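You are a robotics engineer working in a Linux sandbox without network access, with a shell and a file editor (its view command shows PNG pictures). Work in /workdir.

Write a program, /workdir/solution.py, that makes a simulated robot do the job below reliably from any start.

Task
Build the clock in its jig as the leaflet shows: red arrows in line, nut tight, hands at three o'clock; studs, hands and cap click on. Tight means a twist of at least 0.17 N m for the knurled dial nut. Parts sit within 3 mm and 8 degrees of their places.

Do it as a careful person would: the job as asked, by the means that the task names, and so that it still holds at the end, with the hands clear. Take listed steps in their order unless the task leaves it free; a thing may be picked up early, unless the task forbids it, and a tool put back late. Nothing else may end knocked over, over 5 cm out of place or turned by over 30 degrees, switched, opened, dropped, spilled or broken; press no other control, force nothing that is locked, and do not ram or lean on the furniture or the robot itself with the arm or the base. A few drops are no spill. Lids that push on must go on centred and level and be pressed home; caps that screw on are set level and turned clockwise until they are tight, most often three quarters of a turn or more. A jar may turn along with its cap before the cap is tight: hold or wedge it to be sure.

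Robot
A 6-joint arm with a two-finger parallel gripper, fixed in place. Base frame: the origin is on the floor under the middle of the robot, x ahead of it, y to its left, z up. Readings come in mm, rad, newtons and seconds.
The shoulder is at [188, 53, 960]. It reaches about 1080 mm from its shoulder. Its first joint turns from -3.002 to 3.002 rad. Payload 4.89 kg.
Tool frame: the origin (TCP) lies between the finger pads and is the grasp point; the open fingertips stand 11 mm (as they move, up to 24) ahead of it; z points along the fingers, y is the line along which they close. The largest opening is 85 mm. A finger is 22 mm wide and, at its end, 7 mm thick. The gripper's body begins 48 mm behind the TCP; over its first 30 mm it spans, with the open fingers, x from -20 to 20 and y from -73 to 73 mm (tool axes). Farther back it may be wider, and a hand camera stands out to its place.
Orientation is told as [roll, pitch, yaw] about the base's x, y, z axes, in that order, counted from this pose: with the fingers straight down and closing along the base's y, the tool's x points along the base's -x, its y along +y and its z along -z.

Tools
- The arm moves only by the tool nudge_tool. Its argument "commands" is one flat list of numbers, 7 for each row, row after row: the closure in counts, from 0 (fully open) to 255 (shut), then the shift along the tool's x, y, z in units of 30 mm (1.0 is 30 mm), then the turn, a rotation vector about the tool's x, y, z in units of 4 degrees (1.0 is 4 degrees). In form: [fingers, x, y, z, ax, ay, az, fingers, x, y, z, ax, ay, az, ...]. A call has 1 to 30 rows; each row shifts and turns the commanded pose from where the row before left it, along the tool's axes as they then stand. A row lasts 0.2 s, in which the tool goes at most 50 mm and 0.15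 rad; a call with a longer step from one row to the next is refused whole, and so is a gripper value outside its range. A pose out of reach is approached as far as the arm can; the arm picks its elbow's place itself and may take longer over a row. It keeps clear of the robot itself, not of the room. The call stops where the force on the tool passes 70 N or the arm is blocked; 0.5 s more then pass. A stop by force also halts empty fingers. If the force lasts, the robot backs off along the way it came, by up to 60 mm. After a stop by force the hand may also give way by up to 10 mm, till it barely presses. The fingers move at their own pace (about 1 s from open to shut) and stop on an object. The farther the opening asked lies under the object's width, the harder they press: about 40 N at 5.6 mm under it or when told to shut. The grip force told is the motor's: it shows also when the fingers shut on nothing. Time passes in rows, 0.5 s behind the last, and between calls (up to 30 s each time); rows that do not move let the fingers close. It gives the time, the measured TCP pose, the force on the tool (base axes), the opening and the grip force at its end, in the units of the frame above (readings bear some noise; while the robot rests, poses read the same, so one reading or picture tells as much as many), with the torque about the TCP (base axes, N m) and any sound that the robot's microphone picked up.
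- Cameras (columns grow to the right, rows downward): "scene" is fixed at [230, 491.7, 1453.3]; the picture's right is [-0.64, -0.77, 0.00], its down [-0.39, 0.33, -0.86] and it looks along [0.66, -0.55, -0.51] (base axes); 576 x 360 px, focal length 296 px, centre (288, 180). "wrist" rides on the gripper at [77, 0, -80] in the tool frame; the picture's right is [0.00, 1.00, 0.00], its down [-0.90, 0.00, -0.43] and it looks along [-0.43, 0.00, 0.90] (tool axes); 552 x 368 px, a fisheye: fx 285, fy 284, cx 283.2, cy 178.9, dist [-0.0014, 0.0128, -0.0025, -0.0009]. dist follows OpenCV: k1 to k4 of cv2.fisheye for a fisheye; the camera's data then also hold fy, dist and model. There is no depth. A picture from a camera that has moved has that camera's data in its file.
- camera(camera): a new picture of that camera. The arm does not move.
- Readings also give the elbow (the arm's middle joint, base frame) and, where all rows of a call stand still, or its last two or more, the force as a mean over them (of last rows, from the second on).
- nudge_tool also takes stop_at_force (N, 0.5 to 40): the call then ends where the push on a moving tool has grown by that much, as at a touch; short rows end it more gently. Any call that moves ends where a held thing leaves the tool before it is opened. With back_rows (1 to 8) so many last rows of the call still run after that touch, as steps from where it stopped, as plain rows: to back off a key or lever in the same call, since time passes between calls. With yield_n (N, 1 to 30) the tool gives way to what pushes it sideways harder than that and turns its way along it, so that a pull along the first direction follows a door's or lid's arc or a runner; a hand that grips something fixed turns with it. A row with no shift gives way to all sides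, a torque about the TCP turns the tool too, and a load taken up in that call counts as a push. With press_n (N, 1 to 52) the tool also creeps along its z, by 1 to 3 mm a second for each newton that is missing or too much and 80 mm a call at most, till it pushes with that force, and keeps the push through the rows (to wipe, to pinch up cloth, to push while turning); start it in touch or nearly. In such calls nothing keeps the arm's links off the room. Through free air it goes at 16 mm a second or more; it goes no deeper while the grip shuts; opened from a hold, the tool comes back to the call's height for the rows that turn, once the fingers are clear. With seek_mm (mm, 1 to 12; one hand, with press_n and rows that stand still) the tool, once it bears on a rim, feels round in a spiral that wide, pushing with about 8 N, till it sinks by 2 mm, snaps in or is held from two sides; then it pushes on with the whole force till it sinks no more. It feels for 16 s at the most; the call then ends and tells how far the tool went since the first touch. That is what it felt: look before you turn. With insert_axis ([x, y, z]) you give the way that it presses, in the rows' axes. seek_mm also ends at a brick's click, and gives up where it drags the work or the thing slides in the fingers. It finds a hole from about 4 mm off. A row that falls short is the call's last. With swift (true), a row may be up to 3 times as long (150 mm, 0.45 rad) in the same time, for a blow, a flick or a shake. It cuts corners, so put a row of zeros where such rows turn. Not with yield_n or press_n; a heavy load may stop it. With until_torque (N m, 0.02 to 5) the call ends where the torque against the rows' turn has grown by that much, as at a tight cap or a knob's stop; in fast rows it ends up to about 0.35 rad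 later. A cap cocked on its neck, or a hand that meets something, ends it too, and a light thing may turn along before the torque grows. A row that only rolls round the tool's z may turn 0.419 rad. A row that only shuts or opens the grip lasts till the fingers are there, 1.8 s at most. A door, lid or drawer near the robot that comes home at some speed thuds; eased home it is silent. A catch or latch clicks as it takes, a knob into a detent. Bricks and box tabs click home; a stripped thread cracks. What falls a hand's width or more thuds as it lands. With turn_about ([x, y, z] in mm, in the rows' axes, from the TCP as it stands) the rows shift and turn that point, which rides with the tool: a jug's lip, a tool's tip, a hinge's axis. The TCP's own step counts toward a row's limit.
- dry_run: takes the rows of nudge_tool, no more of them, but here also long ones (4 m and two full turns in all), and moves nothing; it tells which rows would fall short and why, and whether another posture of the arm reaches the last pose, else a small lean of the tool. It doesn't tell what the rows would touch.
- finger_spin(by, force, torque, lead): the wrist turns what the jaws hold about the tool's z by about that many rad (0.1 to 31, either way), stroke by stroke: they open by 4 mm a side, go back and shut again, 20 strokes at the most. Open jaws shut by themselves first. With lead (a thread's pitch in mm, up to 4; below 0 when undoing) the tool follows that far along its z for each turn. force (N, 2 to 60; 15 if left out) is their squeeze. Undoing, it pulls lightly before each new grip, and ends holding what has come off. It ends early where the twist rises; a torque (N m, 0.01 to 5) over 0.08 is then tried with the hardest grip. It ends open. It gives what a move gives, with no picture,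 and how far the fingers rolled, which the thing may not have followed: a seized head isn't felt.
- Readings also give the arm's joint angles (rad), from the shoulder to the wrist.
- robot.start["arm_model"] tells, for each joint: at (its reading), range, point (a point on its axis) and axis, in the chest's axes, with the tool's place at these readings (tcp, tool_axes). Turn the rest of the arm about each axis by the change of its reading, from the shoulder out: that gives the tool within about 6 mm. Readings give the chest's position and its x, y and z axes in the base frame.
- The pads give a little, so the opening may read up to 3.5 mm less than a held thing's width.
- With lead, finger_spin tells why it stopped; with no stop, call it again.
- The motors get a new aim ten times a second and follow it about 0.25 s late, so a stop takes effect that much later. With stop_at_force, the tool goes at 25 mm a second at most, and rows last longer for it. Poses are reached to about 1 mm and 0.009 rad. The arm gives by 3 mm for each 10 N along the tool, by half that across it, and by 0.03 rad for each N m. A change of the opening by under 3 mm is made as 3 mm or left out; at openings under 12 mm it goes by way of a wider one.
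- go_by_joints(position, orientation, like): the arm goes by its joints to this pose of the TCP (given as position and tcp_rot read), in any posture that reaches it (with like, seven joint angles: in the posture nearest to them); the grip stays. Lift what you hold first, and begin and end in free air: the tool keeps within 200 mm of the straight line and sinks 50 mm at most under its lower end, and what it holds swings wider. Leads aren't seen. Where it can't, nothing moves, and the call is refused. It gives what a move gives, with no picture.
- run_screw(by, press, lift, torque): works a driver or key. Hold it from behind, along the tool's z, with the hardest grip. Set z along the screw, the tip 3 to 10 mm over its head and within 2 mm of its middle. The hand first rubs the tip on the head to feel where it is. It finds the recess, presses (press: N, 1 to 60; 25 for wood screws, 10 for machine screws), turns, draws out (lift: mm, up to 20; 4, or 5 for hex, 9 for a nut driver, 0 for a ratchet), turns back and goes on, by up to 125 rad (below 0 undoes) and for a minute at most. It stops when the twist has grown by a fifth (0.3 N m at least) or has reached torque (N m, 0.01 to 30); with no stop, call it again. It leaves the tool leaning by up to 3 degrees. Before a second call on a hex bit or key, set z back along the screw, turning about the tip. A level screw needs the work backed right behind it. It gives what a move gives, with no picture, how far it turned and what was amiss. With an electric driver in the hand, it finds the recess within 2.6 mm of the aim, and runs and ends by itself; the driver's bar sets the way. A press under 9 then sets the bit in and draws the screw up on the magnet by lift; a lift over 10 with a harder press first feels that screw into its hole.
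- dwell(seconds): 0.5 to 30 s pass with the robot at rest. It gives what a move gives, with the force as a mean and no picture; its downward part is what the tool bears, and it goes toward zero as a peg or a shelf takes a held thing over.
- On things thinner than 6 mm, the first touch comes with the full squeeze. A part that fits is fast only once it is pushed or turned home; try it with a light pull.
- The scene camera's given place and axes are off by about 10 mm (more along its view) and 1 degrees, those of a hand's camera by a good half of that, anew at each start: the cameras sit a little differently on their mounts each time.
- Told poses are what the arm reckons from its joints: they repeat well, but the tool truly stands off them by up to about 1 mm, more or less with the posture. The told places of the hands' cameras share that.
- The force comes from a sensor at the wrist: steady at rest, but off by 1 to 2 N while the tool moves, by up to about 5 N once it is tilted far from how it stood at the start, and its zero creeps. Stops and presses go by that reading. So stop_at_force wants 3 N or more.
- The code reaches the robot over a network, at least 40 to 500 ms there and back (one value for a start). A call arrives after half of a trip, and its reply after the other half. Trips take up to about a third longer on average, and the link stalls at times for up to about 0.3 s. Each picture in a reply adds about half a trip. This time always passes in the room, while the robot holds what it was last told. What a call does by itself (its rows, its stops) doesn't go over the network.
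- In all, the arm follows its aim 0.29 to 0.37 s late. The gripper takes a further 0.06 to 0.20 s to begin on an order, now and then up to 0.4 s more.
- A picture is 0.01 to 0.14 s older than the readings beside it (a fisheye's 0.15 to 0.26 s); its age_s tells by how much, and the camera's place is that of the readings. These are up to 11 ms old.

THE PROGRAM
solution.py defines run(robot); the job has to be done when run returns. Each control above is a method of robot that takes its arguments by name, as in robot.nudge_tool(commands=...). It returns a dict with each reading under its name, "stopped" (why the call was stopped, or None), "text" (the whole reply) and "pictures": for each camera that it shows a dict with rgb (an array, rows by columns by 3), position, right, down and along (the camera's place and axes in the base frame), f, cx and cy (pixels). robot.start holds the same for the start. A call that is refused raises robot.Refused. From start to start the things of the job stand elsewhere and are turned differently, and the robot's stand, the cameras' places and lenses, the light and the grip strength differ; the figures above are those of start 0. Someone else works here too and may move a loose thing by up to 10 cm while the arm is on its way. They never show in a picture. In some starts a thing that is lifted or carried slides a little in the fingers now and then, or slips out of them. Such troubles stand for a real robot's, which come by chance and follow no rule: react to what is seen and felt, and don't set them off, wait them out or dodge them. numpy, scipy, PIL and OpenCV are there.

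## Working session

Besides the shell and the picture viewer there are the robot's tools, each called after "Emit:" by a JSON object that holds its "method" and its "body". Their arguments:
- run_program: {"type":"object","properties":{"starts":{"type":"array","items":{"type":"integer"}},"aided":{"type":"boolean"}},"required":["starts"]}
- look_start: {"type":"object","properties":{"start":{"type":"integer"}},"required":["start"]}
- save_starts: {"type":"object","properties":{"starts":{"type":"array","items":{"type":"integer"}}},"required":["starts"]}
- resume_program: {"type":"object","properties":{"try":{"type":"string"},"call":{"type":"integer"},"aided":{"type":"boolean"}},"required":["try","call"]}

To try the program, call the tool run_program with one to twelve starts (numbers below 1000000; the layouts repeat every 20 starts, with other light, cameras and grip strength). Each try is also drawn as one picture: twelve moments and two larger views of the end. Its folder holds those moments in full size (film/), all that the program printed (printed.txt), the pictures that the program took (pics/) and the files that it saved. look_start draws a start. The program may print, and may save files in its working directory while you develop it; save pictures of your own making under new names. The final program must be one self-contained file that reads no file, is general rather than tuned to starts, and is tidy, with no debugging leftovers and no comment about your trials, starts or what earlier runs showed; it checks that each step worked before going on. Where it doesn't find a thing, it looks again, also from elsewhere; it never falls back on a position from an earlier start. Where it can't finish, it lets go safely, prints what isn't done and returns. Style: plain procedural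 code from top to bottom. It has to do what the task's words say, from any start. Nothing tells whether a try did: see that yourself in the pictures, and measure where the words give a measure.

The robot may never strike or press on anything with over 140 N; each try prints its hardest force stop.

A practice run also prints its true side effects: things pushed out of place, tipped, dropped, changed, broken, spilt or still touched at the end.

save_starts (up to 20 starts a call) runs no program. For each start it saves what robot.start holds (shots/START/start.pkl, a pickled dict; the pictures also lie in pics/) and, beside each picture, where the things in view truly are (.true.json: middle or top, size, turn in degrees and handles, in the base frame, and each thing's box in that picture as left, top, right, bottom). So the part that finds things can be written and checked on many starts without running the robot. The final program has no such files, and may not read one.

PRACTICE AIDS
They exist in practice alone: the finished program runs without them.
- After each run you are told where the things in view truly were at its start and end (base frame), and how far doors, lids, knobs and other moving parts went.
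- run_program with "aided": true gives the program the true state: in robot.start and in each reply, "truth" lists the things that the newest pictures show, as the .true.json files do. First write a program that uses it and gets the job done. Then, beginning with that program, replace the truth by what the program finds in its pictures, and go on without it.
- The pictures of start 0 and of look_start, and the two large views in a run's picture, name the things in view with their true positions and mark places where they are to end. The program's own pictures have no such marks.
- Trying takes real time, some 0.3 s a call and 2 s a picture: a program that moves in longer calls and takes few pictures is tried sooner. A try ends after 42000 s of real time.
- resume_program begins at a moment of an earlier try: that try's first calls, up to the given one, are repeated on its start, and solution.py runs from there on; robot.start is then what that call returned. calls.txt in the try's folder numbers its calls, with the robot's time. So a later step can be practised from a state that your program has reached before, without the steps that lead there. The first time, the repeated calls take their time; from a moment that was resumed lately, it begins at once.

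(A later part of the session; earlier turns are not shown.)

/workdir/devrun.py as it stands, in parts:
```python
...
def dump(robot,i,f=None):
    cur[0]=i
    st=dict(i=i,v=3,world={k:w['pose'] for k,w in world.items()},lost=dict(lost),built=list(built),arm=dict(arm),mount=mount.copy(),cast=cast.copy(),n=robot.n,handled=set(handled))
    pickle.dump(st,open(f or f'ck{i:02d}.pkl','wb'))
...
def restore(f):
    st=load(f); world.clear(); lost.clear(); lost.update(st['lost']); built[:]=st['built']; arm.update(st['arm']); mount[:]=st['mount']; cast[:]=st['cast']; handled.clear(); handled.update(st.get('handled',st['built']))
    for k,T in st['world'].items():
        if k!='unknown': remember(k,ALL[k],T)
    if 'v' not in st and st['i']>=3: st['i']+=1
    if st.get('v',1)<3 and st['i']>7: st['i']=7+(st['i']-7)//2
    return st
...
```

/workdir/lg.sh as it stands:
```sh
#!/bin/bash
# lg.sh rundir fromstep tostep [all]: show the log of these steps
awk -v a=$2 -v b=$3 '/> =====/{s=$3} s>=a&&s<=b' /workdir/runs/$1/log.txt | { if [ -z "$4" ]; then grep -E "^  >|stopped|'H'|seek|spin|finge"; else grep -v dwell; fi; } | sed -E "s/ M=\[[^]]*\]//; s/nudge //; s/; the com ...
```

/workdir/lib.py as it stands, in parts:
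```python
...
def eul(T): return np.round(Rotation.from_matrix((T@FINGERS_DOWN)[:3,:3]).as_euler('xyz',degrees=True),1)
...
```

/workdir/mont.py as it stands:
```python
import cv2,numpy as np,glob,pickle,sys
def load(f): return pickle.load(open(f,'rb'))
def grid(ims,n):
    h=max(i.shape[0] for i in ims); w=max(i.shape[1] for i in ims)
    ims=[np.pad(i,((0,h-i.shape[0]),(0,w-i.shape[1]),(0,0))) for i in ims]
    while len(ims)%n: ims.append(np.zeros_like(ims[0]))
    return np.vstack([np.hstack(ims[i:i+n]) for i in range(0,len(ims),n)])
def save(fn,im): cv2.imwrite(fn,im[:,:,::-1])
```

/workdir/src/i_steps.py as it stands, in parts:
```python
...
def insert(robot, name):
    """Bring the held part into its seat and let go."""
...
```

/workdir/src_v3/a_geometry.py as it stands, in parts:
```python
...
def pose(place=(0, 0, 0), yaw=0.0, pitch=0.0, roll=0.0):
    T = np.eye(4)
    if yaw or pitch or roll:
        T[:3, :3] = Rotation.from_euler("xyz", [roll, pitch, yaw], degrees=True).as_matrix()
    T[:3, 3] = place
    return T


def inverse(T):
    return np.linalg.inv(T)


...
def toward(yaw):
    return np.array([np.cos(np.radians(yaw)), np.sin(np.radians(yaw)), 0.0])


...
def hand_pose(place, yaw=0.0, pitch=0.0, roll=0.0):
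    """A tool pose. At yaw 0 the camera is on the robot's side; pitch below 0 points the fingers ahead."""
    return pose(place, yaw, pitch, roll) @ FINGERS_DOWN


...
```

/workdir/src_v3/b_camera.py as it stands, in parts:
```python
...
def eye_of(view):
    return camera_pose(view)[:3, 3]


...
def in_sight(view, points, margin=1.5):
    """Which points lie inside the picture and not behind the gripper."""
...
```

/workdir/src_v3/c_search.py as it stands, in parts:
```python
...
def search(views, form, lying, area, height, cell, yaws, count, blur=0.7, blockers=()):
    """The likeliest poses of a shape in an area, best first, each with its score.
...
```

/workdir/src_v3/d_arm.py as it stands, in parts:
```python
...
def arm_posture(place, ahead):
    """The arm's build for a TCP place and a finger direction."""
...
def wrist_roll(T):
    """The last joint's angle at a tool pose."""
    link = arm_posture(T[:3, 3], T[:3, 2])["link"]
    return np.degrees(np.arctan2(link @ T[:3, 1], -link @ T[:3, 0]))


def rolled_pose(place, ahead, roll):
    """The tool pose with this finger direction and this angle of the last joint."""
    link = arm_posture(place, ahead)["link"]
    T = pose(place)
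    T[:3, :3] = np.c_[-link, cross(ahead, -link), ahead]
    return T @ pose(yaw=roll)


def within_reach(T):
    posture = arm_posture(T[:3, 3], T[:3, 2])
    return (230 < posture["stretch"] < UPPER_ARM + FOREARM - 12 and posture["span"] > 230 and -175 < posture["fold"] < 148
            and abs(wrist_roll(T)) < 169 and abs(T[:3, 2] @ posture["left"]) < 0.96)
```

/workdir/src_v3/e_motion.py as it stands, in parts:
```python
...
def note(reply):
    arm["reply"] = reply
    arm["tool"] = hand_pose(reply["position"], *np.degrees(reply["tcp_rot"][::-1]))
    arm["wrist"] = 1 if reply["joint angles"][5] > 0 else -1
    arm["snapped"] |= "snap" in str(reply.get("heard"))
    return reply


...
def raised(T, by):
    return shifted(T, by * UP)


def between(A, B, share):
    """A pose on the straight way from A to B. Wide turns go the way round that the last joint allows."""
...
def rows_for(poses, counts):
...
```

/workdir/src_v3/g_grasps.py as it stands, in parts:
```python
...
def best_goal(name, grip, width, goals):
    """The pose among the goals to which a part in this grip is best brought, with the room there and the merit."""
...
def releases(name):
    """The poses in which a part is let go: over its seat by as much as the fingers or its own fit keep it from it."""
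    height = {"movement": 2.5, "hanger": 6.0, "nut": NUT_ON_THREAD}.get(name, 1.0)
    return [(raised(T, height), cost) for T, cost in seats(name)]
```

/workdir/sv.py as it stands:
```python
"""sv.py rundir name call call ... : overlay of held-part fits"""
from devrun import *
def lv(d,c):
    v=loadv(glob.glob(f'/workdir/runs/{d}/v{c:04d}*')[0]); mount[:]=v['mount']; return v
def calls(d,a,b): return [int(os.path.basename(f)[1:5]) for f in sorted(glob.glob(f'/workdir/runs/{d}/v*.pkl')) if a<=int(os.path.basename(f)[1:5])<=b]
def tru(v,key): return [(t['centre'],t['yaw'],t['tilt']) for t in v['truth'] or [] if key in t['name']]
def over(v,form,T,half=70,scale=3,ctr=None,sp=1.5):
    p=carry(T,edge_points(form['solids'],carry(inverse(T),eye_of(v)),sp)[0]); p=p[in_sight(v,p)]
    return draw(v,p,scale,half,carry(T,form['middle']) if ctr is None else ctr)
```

```bash
cd /workdir; for s in 031_start202 032_start211 032_start212 032_start213 032_start215; do echo == $s; ./lg.sh $s 1 1 all | grep -v "track" | grep -B7 -m2 "left the tool\|w=0.0" | cut -c1-170; done
```

```text
== 031_start202
#195 362.0 {'rows': 2} p=[389.7, -613.7, 804.8] F=[0.51, 0.33, 0.04] w=65.2/0.0 
#196 369.0 {'rows': 30} p=[415.6, -221.0, 801.3] F=[0.61, -0.29, 0.21] w=65.2/0.0 
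 > sight_again movement q=0.79 moved [0.58 -0.22 -0.56] 0.1 -> [416.24 -221.45 739.62] [0. 0.1 -108.5]
#199 371.3 {'rows': 1} p=[415.2, -221.1, 802.4] F=[0.3, -0.1, 0.1] w=65.2/0.1 
#200 375.6 {saf: 5, 'rows': 18} p=[415.7, -221.4, 766.3] F=[0.0, 0.3, -0.1] w=65.2/0.0 
 > descend left -0.8
#201 377.4 {'rows': 2} p=[415.7, -221.4, 766.5] F=[0.26, 0.17, 0.48] w=56.0/40.1 
#202 379.2 {'rows': 5} p=[415.5, -221.1, 810.5] F=[0.3, -0.1, 0.0] w=15.6/1.1 ['stopped in row 5: the held thing left the tool']
== 032_start211
 > descend left -0.4
#339 782.9 {'rows': 2} p=[555.7, -325.7, 766.4] F=[0.08, -0.05, 0.94] w=56.0/39.2 
#340 785.1 {'rows': 5} p=[555.5, -325.6, 811.4] F=[-0.2, -0.3, -1.3] w=56.0/39.7 
 > check_grip movement q=1 [-0.81 0.41 27.08] [-179.9 0.3 -89.7]
#343 793.5 {'rows': 16} p=[622.7, -245.0, 821.9] F=[-0.1, -0.4, -0.5] w=56.0/39.7 
 > DROP movement [623.2 -244.33 794.81] [0. -0.4 -62.2]
#344 795.6 {'rows': 2} p=[622.6, -245.0, 821.8] F=[-0.28, -0.27, -0.12] w=66.0/0.0 
#345 798.2 {'rows': 2} p=[622.6, -245.0, 821.7] F=[-0.28, -0.28, 0.07] w=0.0/29.5 
 > RECOVER 345
#347 803.0 {saf: 15, 'rows': 10} p=[622.1, -244.5, 872.4] F=[-0.2, -0.3, -0.4] w=0.0/29.9 
== 032_start212
#238 410.7 {'rows': 2} p=[871.9, -248.2, 804.0] F=[-0.04, -0.11, -0.09] w=27.1/0.0 
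#239 415.9 {'rows': 22} p=[657.0, -253.0, 809.6] F=[-0.01, -0.15, 0.01] w=27.1/0.2 
 > sight_again white stud q=0.60 moved [-0.06 -0.19 0.01] 0.1 -> [658.04 -256.3 755.94] [0.1 90. 102.]
#242 421.4 {saf: 5, 'rows': 18} p=[657.3, -252.4, 773.8] F=[-0.1, 0.0, 0.3] w=27.1/0.1 
 > descend left -0.5
#243 423.1 {'rows': 2} p=[657.2, -252.3, 773.9] F=[-0.1, -0.13, 0.47] w=18.0/38.0 
#244 424.8 {'rows': 5} p=[657.0, -252.4, 818.6] F=[-0.1, -0.3, -0.7] w=18.0/38.0 
#245 426.8 {'rows': 8} p=[639.0, -379.4, 790.4] F=[0.11, -0.41, -0.09] w=0.0/25.4 ['stopped in row 8: the held thing left the tool']
 > RECOVER 245
#247 430.6 {saf: 15, 'rows': 10} p=[638.8, -379.3, 840.4] F=[-0.2, 0.0, -0.3] w=0.0/28.7 
== 032_start213
#493 862.0 {'rows': 21} p=[602.1, -204.6, 801.6] F=[-0.09, 0.46, 0.28] w=26.3/0.1 
 > sight_again brass stud A q=0.62 moved [0.33 0.24 -0.02] 0.0 -> [598.46 -205.99 747.47] [0.1 90. 14.8]
#496 864.0 {'rows': 1} p=[602.8, -206.3, 801.5] F=[-0.8, 1.2, 0.7] w=26.3/0.1 
#497 868.3 {saf: 5, 'rows': 18} p=[602.8, -205.8, 765.7] F=[-0.3, 1.0, 0.8] w=26.3/0.0 
 > descend left -0.2
#498 869.8 {'rows': 2} p=[602.8, -205.7, 765.8] F=[-0.24, 0.88, 1.17] w=16.6/42.7 
#499 871.5 {'rows': 5} p=[603.0, -206.4, 810.8] F=[-0.1, 1.5, -0.2] w=16.6/43.4 
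#500 873.4 {'rows': 8} p=[599.4, 2.1, 792.0] F=[-0.35, 2.1, 0.27] w=0.0/28.1 ['stopped in row 8: the held thing left the tool']
 > RECOVER 500
#502 877.2 {saf: 15, 'rows': 10} p=[599.1, 1.9, 841.9] F=[0.1, 1.3, 0.7] w=0.0/34.5 
== 032_start215
#173 329.6 {'rows': 18} p=[555.1, -306.5, 802.1] F=[-0.19, 1.12, 0.39] w=65.2/0.1 
 > sight_again movement q=0.77 moved [0.63 0.06 -0.55] 0.1 -> [555.16 -306.35 739.12] [0.1 0.1 172.7]
#176 335.6 {saf: 5, 'rows': 18} p=[554.3, -306.3, 765.7] F=[-0.2, 0.7, 0.6] w=65.2/0.1 
 > descend left -0.9
#177 337.7 {'rows': 2} p=[555.1, -306.6, 765.9] F=[-0.75, 0.97, 0.79] w=56.2/40.3 
#178 339.6 {'rows': 5} p=[554.2, -306.0, 810.4] F=[0.3, 1.1, -0.2] w=56.2/40.2 
 > check_grip movement q=1 [-0.38 0.32 26.66] [-180. -1.1 -0.1]
#181 345.4 {'rows': 27} p=[617.9, -283.3, 810.8] F=[0.3, 1.2, 0.1] w=6.8/8.8 ['stopped in row 11: the held thing left the tool']
```

```bash
cd /workdir && ./lg.sh 032_start215 1 1 | grep -E "recognise|look_at_seat|RECOVER" | cut -c1-150; echo; ./lg.sh 032_start213 0 2 | grep -E "=====|recognise hanger|RECOVER" | cut -c1-150
```

```text
 > RECOVER 181
 > look_at_seat movement none
 > recognise movement q=0.06 [576.6 -377.53 739.53] [-0. -0. -11.2]
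 > recognise movement q=0.07 [608.57 -367.32 739.82] [-0. 0.1 -138.7]
 > recognise movement q=0.06 [589.63 -399.75 739.96] [0. 0. 78.5]
 > recognise movement q=0.05 [575.14 -380.64 740.14] [-0. -0. 0.9]
 > recognise movement q=0.06 [589.84 -398.53 739.82] [-0. -0. 74.6]
 > recognise movement q=0.11 [793.18 -246.26 775.28] [-1.6 89.9 -1.5]
 > recognise movement q=0.08 [833.88 -238.74 776.05] [-9.6 -90. 9.8]
 > recognise movement q=0.09 [799.54 -251.27 748.74] [0. -0.1 0.4]
 > look_at_seat movement none

 > ===== 0 survey table 0
 > recognise hanger q=0.23 [947.31 -613.52 745.56] [-0.6 -31. 168.5]
 > recognise hanger q=0.25 [785.86 65.44 779.04] [-11.3 -14.2 162.6]
 > recognise hanger q=0.17 [749.97 81.64 779.43] [8.2 -16.6 -153.7]
 > recognise hanger q=0.20 [735. 70.74 777.62] [7.1 -20.7 45.9]
 > recognise hanger q=0.19 [850.92 58.69 781.64] [-8.1 4.3 -95.3]
 > recognise hanger q=0.19 [851.6 37.28 786.8] [-4.6 -5.1 93.6]
 > recognise hanger q=0.19 [752.27 8.93 782.83] [4.8 -11.5 -29.4]
 > recognise hanger q=0.16 [737.96 86.62 776.37] [-1. -22.8 28.1]
 > ===== 1 seat_part movement 532
 > RECOVER 500
 > recognise hanger q=0.19 [737.9 81.04 790.63] [-2.2 0.1 -21.7]
 > recognise hanger q=0.13 [762.59 105.22 785.84] [-2. -5.5 -73.5]
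 > recognise hanger q=0.24 [948.91 -607.8 745.18] [-7.5 -30.5 179.8]
 > recognise hanger q=0.16 [750.16 81.56 779.6] [8.3 -16.6 -154.6]
 > ===== 2 seat_part hanger 769
 > recognise hanger q=0.18 [635.27 -274.7 750.78] [6. -17.4 87.9]
 > recognise hanger q=0.25 [693.73 -222.84 762.2] [9.8 -16.1 86.5]
 > recognise hanger q=0.23 [948.4 -609.11 750.21] [-0.8 -21. 175.9]
 > recognise hanger q=0.25 [785.8 65.48 778.81] [-11.4 -14.2 162.7]
 > recognise hanger q=0.19 [850.81 58.86 781.66] [-9.1 4.5 -95.5]
 > recognise hanger q=0.20 [851.34 37.16 787.31] [-3.8 -4.9 92.8]
 > recognise hanger q=0.18 [751.81 9.48 783.24] [3.3 -25.3 -30.1]
 > recognise hanger q=0.17 [771.29 108.38 777.54] [-1.5 -23. -68.]
```

```bash
cd /workdir && cat > t5.py <<'E'
from sv import *
d='032_start213'
L=open(f'runs/{d}/log.txt').read().split('\n')
i=[k for k,l in enumerate(L) if 'recognise hanger' in l][0]
print('\n'.join(l[:120] for l in L[i-9:i+1]))
last=int([l for l in L[:i] if l.startswith('#')][-1].split()[0][1:])
cs=calls(d,last-9,last+2)[-3:]; print(cs)
ims=[]
T=pose((947.31,-613.52,745.56),168.5,-31,-.6)
for c in cs:
    v=lv(d,c); print(tru(v,'hanger'),eul(v['tool']),eye_of(v)); ims.append(v['rgb'])
ims2=[cv2.resize(over(lv(d,c),HANGER,T,61,6)[:,:],(552,552))[92:460] for c in cs]
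save('v/a.png',grid(ims+ims2,3))
E
python3 t5.py
```

```text
#196 341.4 nudge {'rows': 18} p=[779.2, -441.4, 803.0] F=[0.08, -0.14, -0.12] M=[0.03, -0.01, 0.04] w=85.3/0.1 
#197 342.4 dwell  p=[779.3, -441.3, 802.9] F=[0.05, -0.18, -0.2] M=[0.0, 0.04, 0.03] w=85.3/0.1 
  > recognise white stud q=0.55 [ 793.13 -423.1   747.39] [-180.    90.    85.6]
#199 348.6 nudge {'rows': 8} p=[873.5, -572.7, 824.8] F=[-0.79, -0.73, 0.33] M=[-0.03, -0.12, 0.05] w=85.3/0.1 
#200 349.7 dwell  p=[873.6, -572.6, 824.8] F=[-1.26, -0.24, -0.19] M=[0.0, -0.11, 0.07] w=85.3/0.1 
#202 354.7 nudge {'rows': 21} p=[909.8, -597.9, 801.2] F=[-0.6, -0.66, 0.21] M=[0.05, 0.0, 0.08] w=85.3/0.1 
#203 355.8 dwell  p=[909.9, -597.9, 801.3] F=[-0.51, -0.82, 0.22] M=[0.04, -0.02, 0.08] w=85.3/0.1 
#205 360.9 nudge {'rows': 21} p=[873.4, -573.5, 824.4] F=[-0.44, -0.82, -0.15] M=[0.07, -0.07, 0.07] w=85.3/0.0 
#206 361.9 dwell  p=[873.5, -573.5, 824.3] F=[-0.47, -0.89, -0.27] M=[0.06, -0.04, 0.07] w=85.3/0.0 
  > recognise hanger q=0.23 [ 947.31 -613.52  745.56] [ -0.6 -31.  168.5]
[201, 204, 207]
[([936.0, -609.0, 745.0], 84.0, 22)] [  35.7    9.1 -143.3] [ 895.26 -495.46  893.12]
[([936.0, -609.0, 745.0], 84.0, 22)] [  0.2 -41.9 -35.2] [ 821.11 -543.12  808.82]
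[([936.0, -609.0, 745.0], 84.0, 22)] [-35.7   9.1  73.4] [ 819.38 -621.37  900.26]
```

View /workdir/v/a.png

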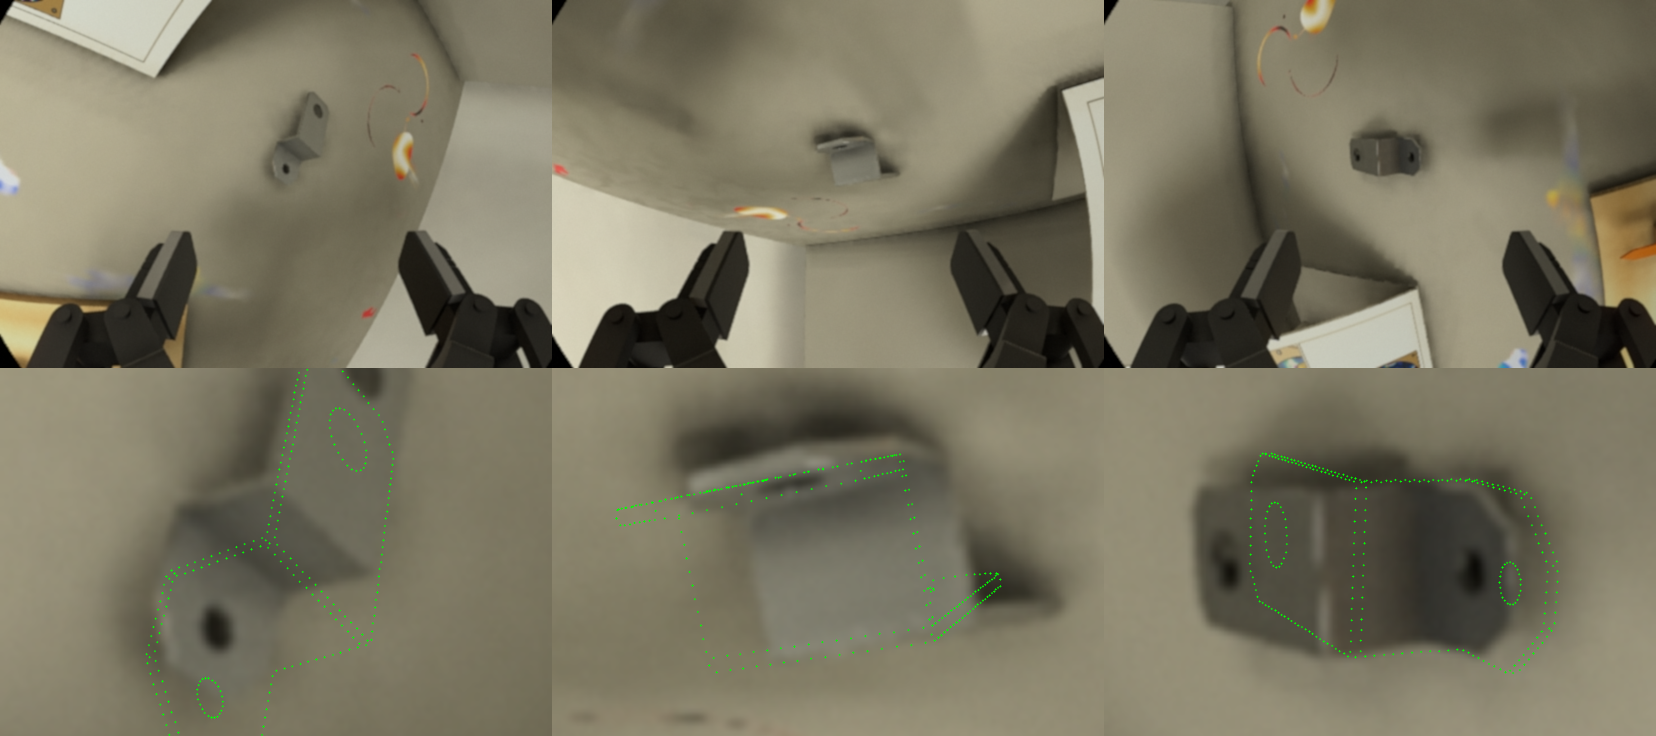

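```bash
cd /workdir && cat > t5.py <<'E'
from sv import *
d='032_start215'
ims=[];out=[]
P=np.array([505,-262,757.])
for c in calls(d,181,414):
    v=lv(d,c)
    if in_sight(v,P[None],6)[0]: out.append((np.linalg.norm(eye_of(v)-P),c))
print([(c,int(x)) for x,c in out])
for _,c in sorted(out)[:4]+out[:2]:
    v=lv(d,c); im=v['rgb'].copy(); cv2.putText(im,str(c),(10,30),0,1,(255,0,0),2); ims.append(im); print(tru(v,'movement'))
save('v/a.png',grid(ims,3))
E
python3 t5.py
```

```text
[(187, 259), (193, 256), (196, 246), (205, 208), (208, 223), (226, 267), (229, 372), (253, 224), (256, 232), (268, 397), (271, 294), (274, 273), (323, 232), (345, 259), (363, 412), (366, 374), (411, 260)]
[([505.0, -262.0, 757.0], 152.0, 125)]
[([505.0, -262.0, 757.0], 152.0, 125)]
[([505.0, -262.0, 757.0], 152.0, 125)]
[([505.0, -262.0, 757.0], 152.0, 125)]
[([505.0, -262.0, 757.0], 152.0, 125)]
[([505.0, -262.0, 757.0], 152.0, 125)]
```

View /workdir/v/a.png

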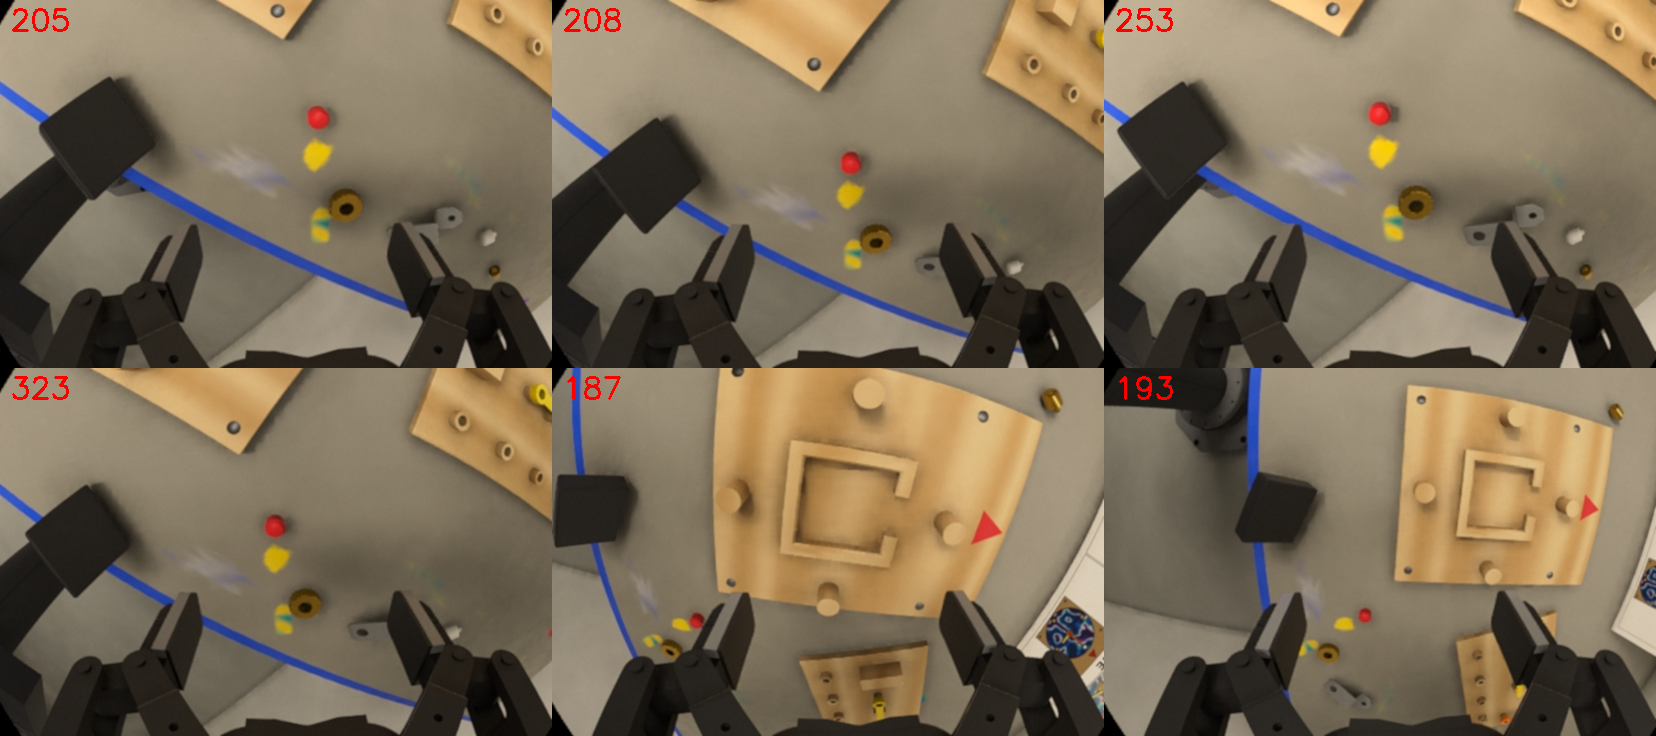

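```bash
cd /workdir && ./lg.sh 032_start211 9 9 all | sed -n '/DROP/,$p' | grep -v "track" | cut -c1-175 | awk 'NR<4 || NR>14' | head -48
```

```text
 > DROP brass stud B [596.06 -202.7 823.42] [-4.6 1.3 11.]
#736 1909.0 {'rows': 2} p=[576.4, -204.6, 837.9] F=[2.22, 2.75, -1.33] w=23.6/0.0 
#737 1910.9 {'rows': 2} p=[576.4, -204.6, 837.9] F=[2.21, 2.76, -1.31] w=0.0/32.9 
#762 1969.2 {'rows': 18} p=[542.2, -352.1, 804.7] F=[-0.42, 1.01, -0.12] w=85.2/0.0 
#765 1976.2 {'rows': 18} p=[508.1, -351.6, 805.0] F=[0.09, 0.4, -0.23] w=85.2/0.2 
 > recognise brass stud B q=0.54 [507.13 -392.41 747.58] [180. 90. -123.4]
 > sits_right brass stud B False [507.13 -392.41 747.58] [180. 90. -123.4]
 > best_grasp brass stud B room 1.6 cost 0.0 exact True tool [0. -8. -123.4]
#768 1986.4 {'rows': 2} p=[508.1, -351.6, 805.0] F=[0.07, 0.36, -0.26] w=23.2/0.1 
#769 1988.8 {'rows': 6} p=[514.6, -381.4, 801.0] F=[-0.49, 0.84, 0.06] w=23.2/0.0 
 > sight_again brass stud B q=0.60 moved [-0.17 -0.39 -0.05] 0.2 -> [506.96 -392.8 747.53] [-179.8 90. -123.5]
#772 1992.4 {'rows': 1} p=[514.3, -381.3, 802.1] F=[-0.5, 0.9, -0.2] w=23.2/0.0 
#773 1997.2 {saf: 5, 'rows': 18} p=[515.1, -381.1, 767.8] F=[-0.5, 0.6, 0.4] w=23.2/0.1 
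 > descend left 0.9
#774 1999.4 {'rows': 2} p=[515.1, -381.1, 767.8] F=[-0.4, 0.9, 0.38] w=14.0/40.7 
#775 2001.6 {'rows': 5} p=[515.2, -380.4, 812.4] F=[-0.5, 0.5, -0.3] w=14.0/40.8 
 > check_grip brass stud B q=1 [-11.29 0.47 22.08] [-180. -82. 0.]
#778 2008.3 {'rows': 21} p=[559.8, -237.2, 816.7] F=[1.5, 2.2, -1.5] w=14.0/40.7 ["out of reach, approached as far as the arm can: row 16 (row 16: the arm would meet the robot
 > RECOVER 778
#780 2013.0 {saf: 15, 'rows': 10} p=[559.7, -237.3, 867.0] F=[1.6, 2.8, -1.8] w=14.0/40.6 
#781 2018.7 {'rows': 22} p=[545.2, -470.2, 792.8] F=[-0.21, 1.13, -0.48] w=14.0/40.9 
#782 2022.9 {saf: 5, 'rows': 14} p=[544.6, -469.3, 767.1] F=[-0.1, 0.9, 0.9] w=14.0/41.2 ["stopped in row 14: FORCE"]
 > descend left 1.6
#783 2024.6 {'rows': 2} p=[544.6, -469.3, 767.0] F=[-0.38, 1.0, 0.43] w=20.4/0.1 
#784 2026.8 {'rows': 5} p=[544.7, -469.6, 807.0] F=[-0.4, 0.7, -0.9] w=20.4/0.0 
#785 2029.1 {'rows': 2} p=[544.7, -469.6, 807.0] F=[-0.32, 0.6, -0.76] w=85.2/0.1 
#786 2032.6 {'rows': 11} p=[662.7, -217.3, 835.8] F=[-0.32, 0.65, -0.33] w=85.2/0.2 
#789 2039.8 {'rows': 20} p=[672.9, -186.4, 835.6] F=[-0.45, -0.26, -0.44] w=85.2/0.2 
#792 2048.2 {'rows': 23} p=[552.2, -482.5, 894.1] F=[-0.05, 0.12, -0.44] w=85.2/0.1 
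#795 2055.5 {'rows': 20} p=[552.6, -482.1, 893.8] F=[-0.27, 0.05, -0.2] w=85.2/0.1 
#798 2062.2 {'rows': 10} p=[569.7, -451.7, 805.9] F=[0.05, -0.1, -0.08] w=85.2/0.0 
#801 2069.2 {'rows': 18} p=[576.8, -485.4, 806.1] F=[-0.32, 0.87, -0.47] w=85.2/0.1 
#804 2076.2 {'rows': 18} p=[543.1, -481.1, 805.8] F=[0.02, 0.38, -0.3] w=85.2/0.1 
 > recognise brass stud B q=0.50 [563.3 -474.59 747.49] [0. 90. 117.6]
 > sits_right brass stud B False [563.3 -474.59 747.49] [0. 90. 117.6]
 > best_grasp brass stud B room 1.6 cost 0.0 exact True tool [0. -8. -62.4]
#807 2084.7 {'rows': 2} p=[542.7, -480.7, 805.7] F=[-0.02, 0.2, -0.23] w=24.0/0.1 
#808 2088.8 {'rows': 15} p=[557.0, -462.8, 802.4] F=[-0.74, 0.54, -0.16] w=24.0/0.1 
 > sight_again brass stud B q=0.61 moved [0.29 -0. -0.07] 0.6 -> [563.59 -474.59 747.41] [-179.7 90. -62.7]
#811 2092.3 {'rows': 1} p=[557.1, -462.8, 802.4] F=[-0.9, 0.3, -0.3] w=24.0/0.1 
#812 2097.1 {saf: 5, 'rows': 18} p=[557.3, -462.6, 765.2] F=[-0.7, 0.9, 0.4] w=24.0/0.1 
 > descend left -1.6
#813 2099.3 {'rows': 2} p=[557.4, -462.6, 765.4] F=[-0.23, 1.03, 1.14] w=13.6/40.9 
#814 2101.5 {'rows': 5} p=[556.6, -462.7, 810.5] F=[-0.3, 0.8, -1.0] w=13.6/13.7 
 > check_grip brass stud B q=1 [-10.75 0.6 19.54] [-180. -82. -0.]
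#817 2109.2 {'rows': 26} p=[568.8, -242.4, 814.4] F=[1.2, 2.2, -1.2] w=13.6/40.5 ["out of reach, approached as far as the arm can: row 21 (row 21: the arm would meet the robot
 > RECOVER 817
#819 2113.9 {saf: 15, 'rows': 10} p=[568.4, -242.5, 864.3] F=[1.5, 3.0, -1.9] w=13.6/40.3 
```

```bash
cd /workdir && ./lg.sh 032_start210 12 12 all | sed -n '/DROP/,$p' | grep -E "^ >|FORCE|stopped|F=\[[^]]*[0-9][0-9]\." | cut -c1-165 | head -50
```

```text
 > DROP minute hand [559.96 -150.32 842.83] [-0.3 -0. -0.7]
 > RECOVER 803
 > track movement q=0.70 [560.46 -149.36 767.44] [0.1 0.1 -0.7]
 > track movement q=0.74 [560.46 -149.51 767.31] [0.1 0.1 -0.8]
 > look_at_seat minute hand none
 > recognise minute hand q=0.38 [630.69 -150.04 772.19] [8.9 0.3 -170.8]
 > recognise minute hand q=0.19 [571.41 -135.79 782.11] [-156.6 4.1 -178.6]
 > recognise minute hand q=0.33 [563.38 -160.22 776.81] [-11.1 5.4 7.7]
 > recognise minute hand q=0.35 [563.06 -157.65 779.3] [-2.5 8.5 6.2]
 > recognise minute hand q=0.41 [630.57 -150.4 772.11] [13.6 0.1 -170.5]
 > sits_right minute hand False [630.57 -150.4 772.11] [13.6 0.1 -170.5]
 > best_grasp minute hand room -1000.0 
 > best_grasp minute hand room -0.3 cost 1.7 exact False tool [0. 15. 9.5]
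 > sight_again minute hand q=0.34 moved [-0.31 0.11 -0.] 2.0 -> [630.26 -150.28 772.11] [13.6 0.1 -172.5]
 > descend left -0.3
#966 2096.4 {saf: 5, 'rows': 14} p=[404.7, -498.5, 771.8] F=[0.1, -0.2, 1.7] w=13.6/49.2 ["stopped in row 14: FORCE"]
#967 2097.8 {saf: 5, 'rows': 4} p=[404.6, -498.5, 771.8] F=[0.5, -0.2, 1.9] w=13.6/49.2 ["stopped in row 4: FORCE"]
 > descend left 4.0
 > recognise minute hand q=0.00 [335.35 -524.66 744.78] [101.9 0.2 90.1]
 > park minute hand
 > recognise minute hand q=0.00 [347.05 -598.85 746.96] [107.3 0.3 -90.]
 > recognise minute hand q=0.00 [345.19 -703.35 752.69] [-107. -0.2 90.1]
 > recognise minute hand q=0.73 [567.16 -127.14 788.14] [-178.8 -4.9 -22.5]
 > sits_right minute hand False [567.16 -127.14 788.14] [-178.8 -4.9 -22.5]
 > best_grasp minute hand room -1000.0 
 > best_grasp minute hand room 1.3 cost 9.7 exact False tool [-0. -45. -22.4]
 > sight_again minute hand q=0.74 moved [0.38 -0.11 -0.02] 0.3 -> [567.55 -127.25 788.12] [-178.8 -4.8 -22.8]
#1047 2298.7 {saf: 5, 'rows': 18} p=[559.7, -122.3, 816.3] F=[-2.6, -1.2, 2.9] w=20.0/0.0 ["stopped in row 16: FORCE"]
#1048 2300.2 {saf: 5, 'rows': 10} p=[559.5, -122.2, 816.3] F=[-2.4, -1.3, 3.0] w=20.0/0.3 ["stopped in row 4: FORCE"]
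 > descend left 9.7
 > RECOVER 1048
 > track movement q=0.38 [560.91 -148.85 767.44] [0.1 0.1 -0.4]
 > track movement q=0.37 [560.62 -148.72 767.07] [0.1 0. -0.2]
 > look_at_seat minute hand none
 > recognise minute hand q=0.75 [567.39 -127.03 788.31] [178.1 -4.5 -22.4]
 > sits_right minute hand False [567.39 -127.03 788.31] [178.1 -4.5 -22.4]
 > best_grasp minute hand room -1000.0 
 > best_grasp minute hand room 1.2 cost 9.7 exact False tool [-0. -45. -22.6]
 > sight_again minute hand q=0.45 moved [0.56 0.86 0.01] 1.0 -> [567.95 -126.17 788.32] [178.1 -4.5 -23.5]
#1084 2400.5 {saf: 5, 'rows': 18} p=[559.2, -120.4, 812.8] F=[-3.2, -0.5, 3.1] w=20.5/0.2 ["stopped in row 18: FORCE"]
#1085 2402.0 {saf: 5, 'rows': 6} p=[559.1, -120.4, 812.8] F=[-2.6, -0.8, 2.5] w=20.5/0.0 ["stopped in row 4: FORCE"]
 > descend left 6.0
 > RECOVER 1085
 > track movement q=0.15 [560.62 -148.72 767.07] [0.1 0. -0.2]
 > track movement q=0.13 [560.62 -148.72 767.07] [0.1 0. -0.2]
 > look_at_seat minute hand none
 > recognise minute hand q=0.75 [573.76 -128.85 788.91] [178.8 -4.5 -24.2]
 > sits_right minute hand False [573.76 -128.85 788.91] [178.8 -4.5 -24.2]
 > best_grasp minute hand room -1000.0 
 > best_grasp minute hand room 1.4 cost 10.3 exact False tool [0. -45. -24.3]
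```

```bash
cd /workdir && grep -h "out of reach" runs/0[23]*/log.txt | cut -c1-420 | sed -E 's/ F=.*w=/ w=/' | awk '{k=$0; sub(/.*out of reach/,"",k); print}' | head -12; grep -l "out of reach" runs/0[123]*/log.txt; ./lg.sh 032_start211 9 9 all | grep -B8 DROP | cut -c1-160; cat > t5.py <<'E'
from sv import *
import lib
st=restore('runs/032_start211/ckR778.pkl')
name=arm['held']; print(arm['reply']['joint angles'],arm['reply']['text'][-500:])
goal,room,_=lib.best_goal(name,arm['grip'],arm['width'],releases(name))
for T in (arm['tool'],goal@inverse(arm['grip']),raised(goal@inverse(arm['grip']),29)):
    P=arm_posture(T[:3,3],T[:3,2]); print(T[:3,3],eul(T),{k:np.round(v,2) for k,v in P.items()},wrist_roll(T),T[:3,2]@P['left'])
E
python3 t5.py
```

```text
#778 2008.3 nudge {'rows': 21} p=[559.8, -237.2, 816.7] w=14.0/40.7 ["out of reach, approached as far as the arm can: row 16 (row 16: the arm would meet the robot's body; short by 9.0 mm and 0.07 rad)"]
#817 2109.2 nudge {'rows': 26} p=[568.8, -242.4, 814.4] w=13.6/40.5 ["out of reach, approached as far as the arm can: row 21 (row 21: the arm would meet the robot's body; short by 10.0 mm and 0.052 rad)"]
#856 2210.0 nudge {'rows': 26} p=[557.7, -255.9, 816.0] w=13.6/40.7 ["out of reach, approached as far as the arm can: row 20 (row 20: the arm would meet the robot's body; short by 4.0 mm and 0.017 rad)"]
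#895 2311.2 nudge {'rows': 26} p=[564.5, -246.1, 817.5] w=13.6/40.8 ["out of reach, approached as far as the arm can: row 21 (row 21: the arm would meet the robot's body; short by 11.0 mm and 0.052 rad)"]
#935 2416.3 nudge {'rows': 26} p=[568.4, -243.8, 816.7] w=13.6/41.0 ["out of reach, approached as far as the arm can: row 21 (row 21: the arm would meet the robot's body; short by 10.0 mm and 0.052 rad)"]
#974 2519.8 nudge {'rows': 26} p=[569.1, -241.7, 816.6] w=13.6/41.1 ["out of reach, approached as far as the arm can: row 21 (row 21: the arm would meet the robot's body; short by 8.0 mm and 0.052 rad)"]
#1014 2624.2 nudge {'rows': 26} p=[568.3, -242.0, 816.0] w=13.6/40.8 ["out of reach, approached as far as the arm can: row 21 (row 21: the arm would meet the robot's body; short by 8.0 mm and 0.052 rad)"]
runs/032_start211/log.txt
#728 1884.5 {'rows': 1} p=[826.3, -365.3, 801.5] F=[-0.3, -0.4, -0.5] w=24.0/0.1 
#729 1889.2 {saf: 5, 'rows': 18} p=[826.5, -365.0, 766.8] F=[-0.3, -0.4, 0.4] w=24.0/0.1 
 > descend left 0.2
#730 1891.5 {'rows': 2} p=[827.3, -365.8, 766.9] F=[0.04, -0.4, 0.33] w=14.0/41.1 
#731 1893.7 {'rows': 5} p=[827.2, -365.5, 812.0] F=[-0.1, -0.5, -0.6] w=14.0/40.5 
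 > check_grip brass stud B q=1 [-11.43 0.45 21.44] [-180. -82. -0.]
#734 1903.4 {'rows': 30} p=[647.8, -250.4, 830.3] F=[1.7, 1.5, -1.5] w=14.0/40.7 
#735 1906.9 {'rows': 12} p=[576.8, -204.8, 838.1] F=[2.1, 2.8, -1.4] w=14.0/41.1 
 > DROP brass stud B [596.06 -202.7 823.42] [-4.6 1.3 11.]
[-1.122, 0.852, 0.0, 2.386, 3.868, 0.49, 2.435] t: [-0.396, 1.147, 2.855]
ft_force: [1.5, 2.2, -1.5]
torque: [-0.01, -0.14, -0.33]
grip_width: 14.0
finger_force: 40.7
joint angles: [-1.122, 0.852, 0.0, 2.386, 3.868, 0.49, 2.435]
elbow: [204.8, -284.9, 1240.0]
out of reach, approached as far as the arm can: row 16 (row 16: the arm would meet the robot's body; short by 9.0 mm and 0.07 rad)
joints allow a turn about the tool's z of: [0.524, -5.411]
chest position: [0.1, -0.1, 960.0]
chest axes: [[1.0, 0.0, 0.0], [0.0, 1.0, 0.0], [0.0, 0.0, 1.0]]
[ 559.8 -237.2  816.7] [-22.7  65.7 163.6] {'wrist': array([ 338.19, -269.21,  908.51]), 'bend': array([ 303.22, -196.5 ,  849.44]), 'forearm_end': array([ 182.46, -254.58,  849.44]), 'elbow': array([ 198.73, -288.41, 1239.64]), 'link': array([ 0.35, -0.73,  0.59]), 'left': array([0.9 , 0.43, 0.  ]), 'span': np.float64(387.12), 'stretch': np.float64(303.37), 'fold': np.float64(-131.7)} 139.5487072021777 0.882554484936504
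[ 569.69 -200.38  788.56] [   0.   82. -170.] {'wrist': array([ 333.69, -241.99,  822.25]), 'bend': array([ 314.02, -203.38,  732.12]), 'forearm_end': array([ 194.62, -264.22,  732.12]), 'elbow': array([ 240.36, -353.99, 1110.95]), 'link': array([ 0.2 , -0.39,  0.9 ]), 'left': array([0.89, 0.45, 0.  ]), 'span': np.float64(365.33), 'stretch': np.float64(373.98), 'fold': np.float64(-169.22)} 155.51771291439712 0.9469978720194836
[ 569.69 -200.38  817.56] [   0.   82. -170.] {'wrist': array([ 333.69, -241.99,  851.25]), 'bend': array([ 314.02, -203.38,  761.12]), 'forearm_end': array([ 194.62, -264.22,  761.12]), 'elbow': array([ 234.06, -341.62, 1143.38]), 'link': array([ 0.2 , -0.39,  0.9 ]), 'left': array([0.89, 0.45, 0.  ]), 'span': np.float64(365.33), 'stretch': np.float64(357.05), 'fold': np.float64(-167.13)} 155.51771291439712 0.9469978720194836
```

```bash
cd /workdir && cat > solution.py <<'E'
import sys; sys.path.insert(0,'/workdir')
from devrun import *
import re
def run(robot):
    note(robot.start); arm['aim']=arm['tool']; rng=np.random.default_rng(0)
    S=hand_pose((560,-200,900)); go(robot,S); out=[]
    n=0
    while n<700:
        r=rng.uniform(330,800); a=rng.uniform(-65,30)
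        P=np.array([60+r*np.cos(np.radians(a)),r*np.sin(np.radians(a)),rng.uniform(760,900)])
        tilt=rng.choice([rng.uniform(0,90),rng.uniform(60,90)]); ahead=toward(rng.uniform(0,360))*np.sin(np.radians(tilt))-UP*np.cos(np.radians(tilt))
        T=rolled_pose(P,ahead,rng.uniform(-165,165))
        ps=[between(S,T,i/30) for i in range(1,31)]
        if not all(within_reach(Q) for Q in ps): continue
        n+=1
        try: r=robot.dry_run(commands=rows_for(ps,[0]*30))
        except robot.Refused as e: out.append((ps,'REF '+str(e))); continue
        out.append((ps,r['text']))
    pickle.dump(out,open('dry.pkl','wb'))
    for o in out[:3]: print(o[1][-300:])
E
```

```text
(no output)
```

Emit:
{"method": "run_program", "body": {"starts": [211], "aided": true}}

```text
start 211: the program ran to its end; ended at 348 s after 701 calls; force stops 0; side effects: none; picture: runs/033_start211/film.png
truly, at the start (base frame, mm): clock movement middle [556.0, -327.0, 768.0], turned 96.0 degrees; clock hanger middle [512.0, -478.0, 745.0], turned 59.0 degrees; poured dial middle [732.0, 32.0, 771.0], turned -102.0 degrees; knurled dial nut middle [620.0, -443.0, 744.0], turned 161.0 degrees; twelve stud middle [667.0, -645.0, 747.0], turned 154.0 degrees; hour stud middle [480.0, -367.0, 747.0], turned -92.0 degrees; hour stud middle [766.0, -181.0, 755.0], turned 45.0 degrees; hour stud middle [822.0, -356.0, 747.0], turned -59.0 degrees; short hour hand middle [740.0, -439.0, 759.0], turned -89.0 degrees; long minute hand middle [751.0, -515.0, 759.0], turned -89.0 degrees; centre cap middle [557.0, -95.0, 746.0], turned -85.0 degrees
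truly, at the end (base frame, mm): clock movement middle [556.0, -327.0, 768.0], turned 96.0 degrees; clock hanger middle [512.0, -478.0, 745.0], turned 59.0 degrees; poured dial middle [732.0, 32.0, 771.0], turned -102.0 degrees; knurled dial nut middle [620.0, -443.0, 744.0], turned 161.0 degrees; twelve stud middle [667.0, -645.0, 747.0], turned 154.0 degrees; hour stud middle [480.0, -367.0, 747.0], turned -92.0 degrees; hour stud middle [766.0, -181.0, 755.0], turned 45.0 degrees; hour stud middle [822.0, -356.0, 747.0], turned -59.0 degrees; short hour hand middle [740.0, -439.0, 759.0], turned -89.0 degrees; long minute hand middle [751.0, -515.0, 759.0], turned -89.0 degrees; centre cap middle [557.0, -95.0, 746.0], turned -85.0 degrees; clock parts board middle [730.0, -446.0, 753.0], turned -89.0 degrees; clock leaflet middle [956.0, -293.0, 873.0], turned -93.0 degrees
would fall short: row 23, 24, 25, 26, 27, 28, 29, 30 (row 23: the arm would meet the robot's body; short by 5.0 mm and 0.035 rad; no clear posture reaches the last pose from here; it does with the tool turned by [0.017, 0.017, -0.262] rad about the base axes)
would fall short: row 23, 24, 25, 26, 27, 28, 29, 30 (row 23: the arm would meet the robot's body; short by 5.0 mm and 0.052 rad; no clear posture reaches the last pose from here; it does with the tool turned by [0.192, -0.07, -0.175] rad about the base axes)
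every row is in reach
```

```bash
cd /workdir && cat > t5.py <<'E'
from sv import *
import re,collections
D=load('runs/033_start211/dry.pkl')
good=[];bad=[];why=collections.Counter()
def feat(T):
    P=arm_posture(T[:3,3],T[:3,2]); f=P['forearm_end']
    return [*f,np.hypot(f[0]-60,f[1]),P['stretch'],P['fold'],P['span'],T[:3,2]@P['left'],wrist_roll(T),*P['bend'],*P['wrist']]
for ps,t in D:
    m=re.search(r'\(row (\d+): ([^;)]*)',t)
    if m:
        k=int(m[1]); why[m[2]]+=1; bad.append((m[2],feat(ps[k-1]),ps[k-1])); good+=[feat(T) for T in ps[:k-1]]
    else: why[t[:40]]+=1; good+=[feat(T) for T in ps]
print(why)
pickle.dump((good,bad),open('dry2.pkl','wb'))
print('fx fy fz fr stretch fold span askew roll bend wrist')
for w,f,T in bad[:45]: print(w[-14:],np.round(f,0).astype(int)[:7],round(f[7],2),np.round(f,0).astype(int)[8:])
E
python3 t5.py
```

```text
Counter({'every row is in reach': 669, "the arm would meet the robot's body": 31})
fx fy fz fr stretch fold span askew roll bend wrist
e robot's body [ 598 -296  957  614  614    0  699] -0.85 [  50  662 -179  957  726 -213  888]
e robot's body [681 -21 981 622 622   9 700] -0.89 [ 30 686 113 981 751 110 905]
e robot's body [ 634   67 1011  578  580  -29  688] -0.86 [-106  618  200 1011  715  212  990]
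e robot's body [ 327  135  764  299  358 -164  371] -0.88 [-109  266  255  764  308  276  852]
e robot's body [ 140 -240  861  253  271 -149  344] 0.43 [  -5  267 -197  861  288 -258  938]
e robot's body [ 569  210 1018  551  554  -19  655] -0.85 [  45  518  334 1018  602  368  977]
e robot's body [ 418 -182 1007  401  404  -11  488] -0.85 [-135  478  -62 1007  539  -93  934]
e robot's body [ 425 -455  961  583  583  -17  683] -0.85 [-128  529 -372  961  584 -439  911]
e robot's body [ 152 -267  836  282  308 -155  361] 0.64 [ -82  279 -223  836  296 -274  920]
e robot's body [ 595 -129  958  551  551    0  629] -0.86 [-111  627    2  958  689  -13  882]
e robot's body [ 609 -236 1004  597  599  -32  709] -0.86 [-110  662 -113 1004  753 -152  988]
e robot's body [510 101 933 461 461 -56 576] -0.86 [ 35 480 232 933 577 253 921]
e robot's body [431  42 936 373 374 -72 492] -0.87 [ 85 416 175 936 515 186 937]
e robot's body [ 574   -1 1035  514  519   -7  608] -0.85 [-131  574  133 1035  653  133  974]
e robot's body [ 442   41  836  384  404 -153  438] -0.85 [ 28 428 174 836 460 178 931]
e robot's body [ 642   74  734  587  629 -124  650] -0.88 [ 69 626 206 734 674 213 822]
e robot's body [ 626 -102  959  575  575  -12  670] -0.9 [-92 650  30 959 730  15 900]
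e robot's body [ 428  -10 1031  368  375  -30  477] -0.91 [ -82  432  124 1031  521  121  986]
e robot's body [ 119 -217  865  225  244 -153  319] 0.3 [ -39  249 -182  865  265 -244  942]
e robot's body [ 707 -199  954  677  677   -8  777] -0.94 [ 24 747 -71 954 831 -97 908]
e robot's body [ 110 -243  856  248  269 -163  323] 0.06 [  27  242 -215  856  251 -260  945]
e robot's body [ 568    4 1050  508  516    1  594] -0.85 [  68  567  138 1050  638  138  980]
e robot's body [464 104 966 417 417 -58 534] -0.86 [ 42 430 234 966 527 259 958]
e robot's body [ 516  138 1029  476  481   -4  563] -0.87 [-102  477  266 1029  545  286  958]
e robot's body [ -50 -287  968  308  308  -23  397] 0.67 [ 143   75 -335  968   52 -397  893]
e robot's body [676 111 898 626 629 -17 724] -0.91 [-83 652 242 898 737 258 847]
e robot's body [ 442 -315  897  495  499  -78  606] -0.85 [  43  527 -211  897  602 -273  924]
e robot's body [ 283 -102  834  245  275 -147  345] -0.89 [ 13 338  20 834 405 -10 903]
e robot's body [ 627 -248  899  618  621  -64  727] -0.87 [  34  680 -125  899  768 -164  926]
e robot's body [ 494 -159  991  462  464  -24  564] -0.85 [-114  540  -34  991  621  -63  940]
e robot's body [321 130 979 292 292 -87 411] -0.85 [  64  261  250  979  347  293 1004]
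```

```bash
cd /workdir && cat > t5.py <<'E'
from sv import *
good,bad=load('dry2.pkl'); G=np.array(good)
print('min askew good',np.sort(G[:,7])[[0,5,20,50,100]],'max',np.sort(G[:,7])[[-1,-20]])
for f0,f1 in ((-180,-160),(-160,-145),(-145,-130),(-130,-110),(-110,-80),(-80,0),(0,150)):
    m=(G[:,5]>f0)&(G[:,5]<=f1); print(f0,f1,m.sum(),'stretch',np.sort(G[m,4])[:6].round(),'fr',np.sort(G[m,3])[:4].round())
# postures used in real runs
U=[]
for f in glob.glob('runs/03[12]*/v*.pkl')+glob.glob('runs/026*/v*.pkl'):
    if int(os.path.basename(f)[1:5])<150: continue
    T=load(f)['tool']; 
    for w in (1,):
        arm['wrist']=w; P=arm_posture(T[:3,3],T[:3,2]); U.append([P['stretch'],P['fold'],T[:3,2]@P['left'],int(f.split('start')[1][:3]),int(f[-6:-4])])
U=np.array(U); pickle.dump(U,open('dry3.pkl','wb'))
for st in range(1,15):
    m=U[:,4]==st
    if m.any(): print(st,'stretch',U[m,0].min().round(),'fold',U[m,1].min().round(),U[m,1].max().round(),'askew',U[m,2].min().round(2),U[m,2].max().round(2))
E
python3 t5.py
```

```text
min askew good [-0.95 -0.94 -0.93 -0.9  -0.88] max [0.96 0.94]
-180 -160 75 stretch [280. 282. 288. 289. 295. 296.] fr [257. 259. 261. 265.]
-160 -145 249 stretch [233. 233. 234. 241. 242. 253.] fr [222. 224. 227. 227.]
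-145 -130 336 stretch [234. 235. 235. 237. 238. 239.] fr [220. 222. 224. 226.]
-130 -110 482 stretch [232. 233. 234. 235. 236. 237.] fr [230. 231. 231. 234.]
-110 -80 1140 stretch [238. 241. 242. 243. 244. 244.] fr [232. 232. 233. 234.]
-80 0 15418 stretch [232. 234. 236. 238. 239. 241.] fr [178. 182. 188. 193.]
0 150 3136 stretch [311. 319. 330. 333. 337. 337.] fr [308. 310. 317. 318.]
1 stretch 271.0 fold -90.0 16.0 askew -0.49 0.35
2 stretch 290.0 fold -129.0 16.0 askew -0.37 0.6
3 stretch 190.0 fold -189.0 17.0 askew -0.46 0.81
4 stretch 185.0 fold -189.0 169.0 askew -0.9 0.91
5 stretch 298.0 fold -59.0 -21.0 askew -0.08 0.07
6 stretch 423.0 fold -62.0 63.0 askew -0.94 0.59
7 stretch 331.0 fold -83.0 64.0 askew -0.95 0.78
8 stretch 367.0 fold -85.0 66.0 askew -0.18 0.94
9 stretch 312.0 fold -167.0 29.0 askew -0.19 0.95
10 stretch 258.0 fold -65.0 60.0 askew -0.94 0.95
11 stretch 402.0 fold -60.0 19.0 askew -0.24 0.2
12 stretch 249.0 fold -129.0 54.0 askew -0.73 0.49
13 stretch 251.0 fold -61.0 -25.0 askew -0.09 0.07
14 stretch 414.0 fold -47.0 -23.0 askew -0.07 0.06
```

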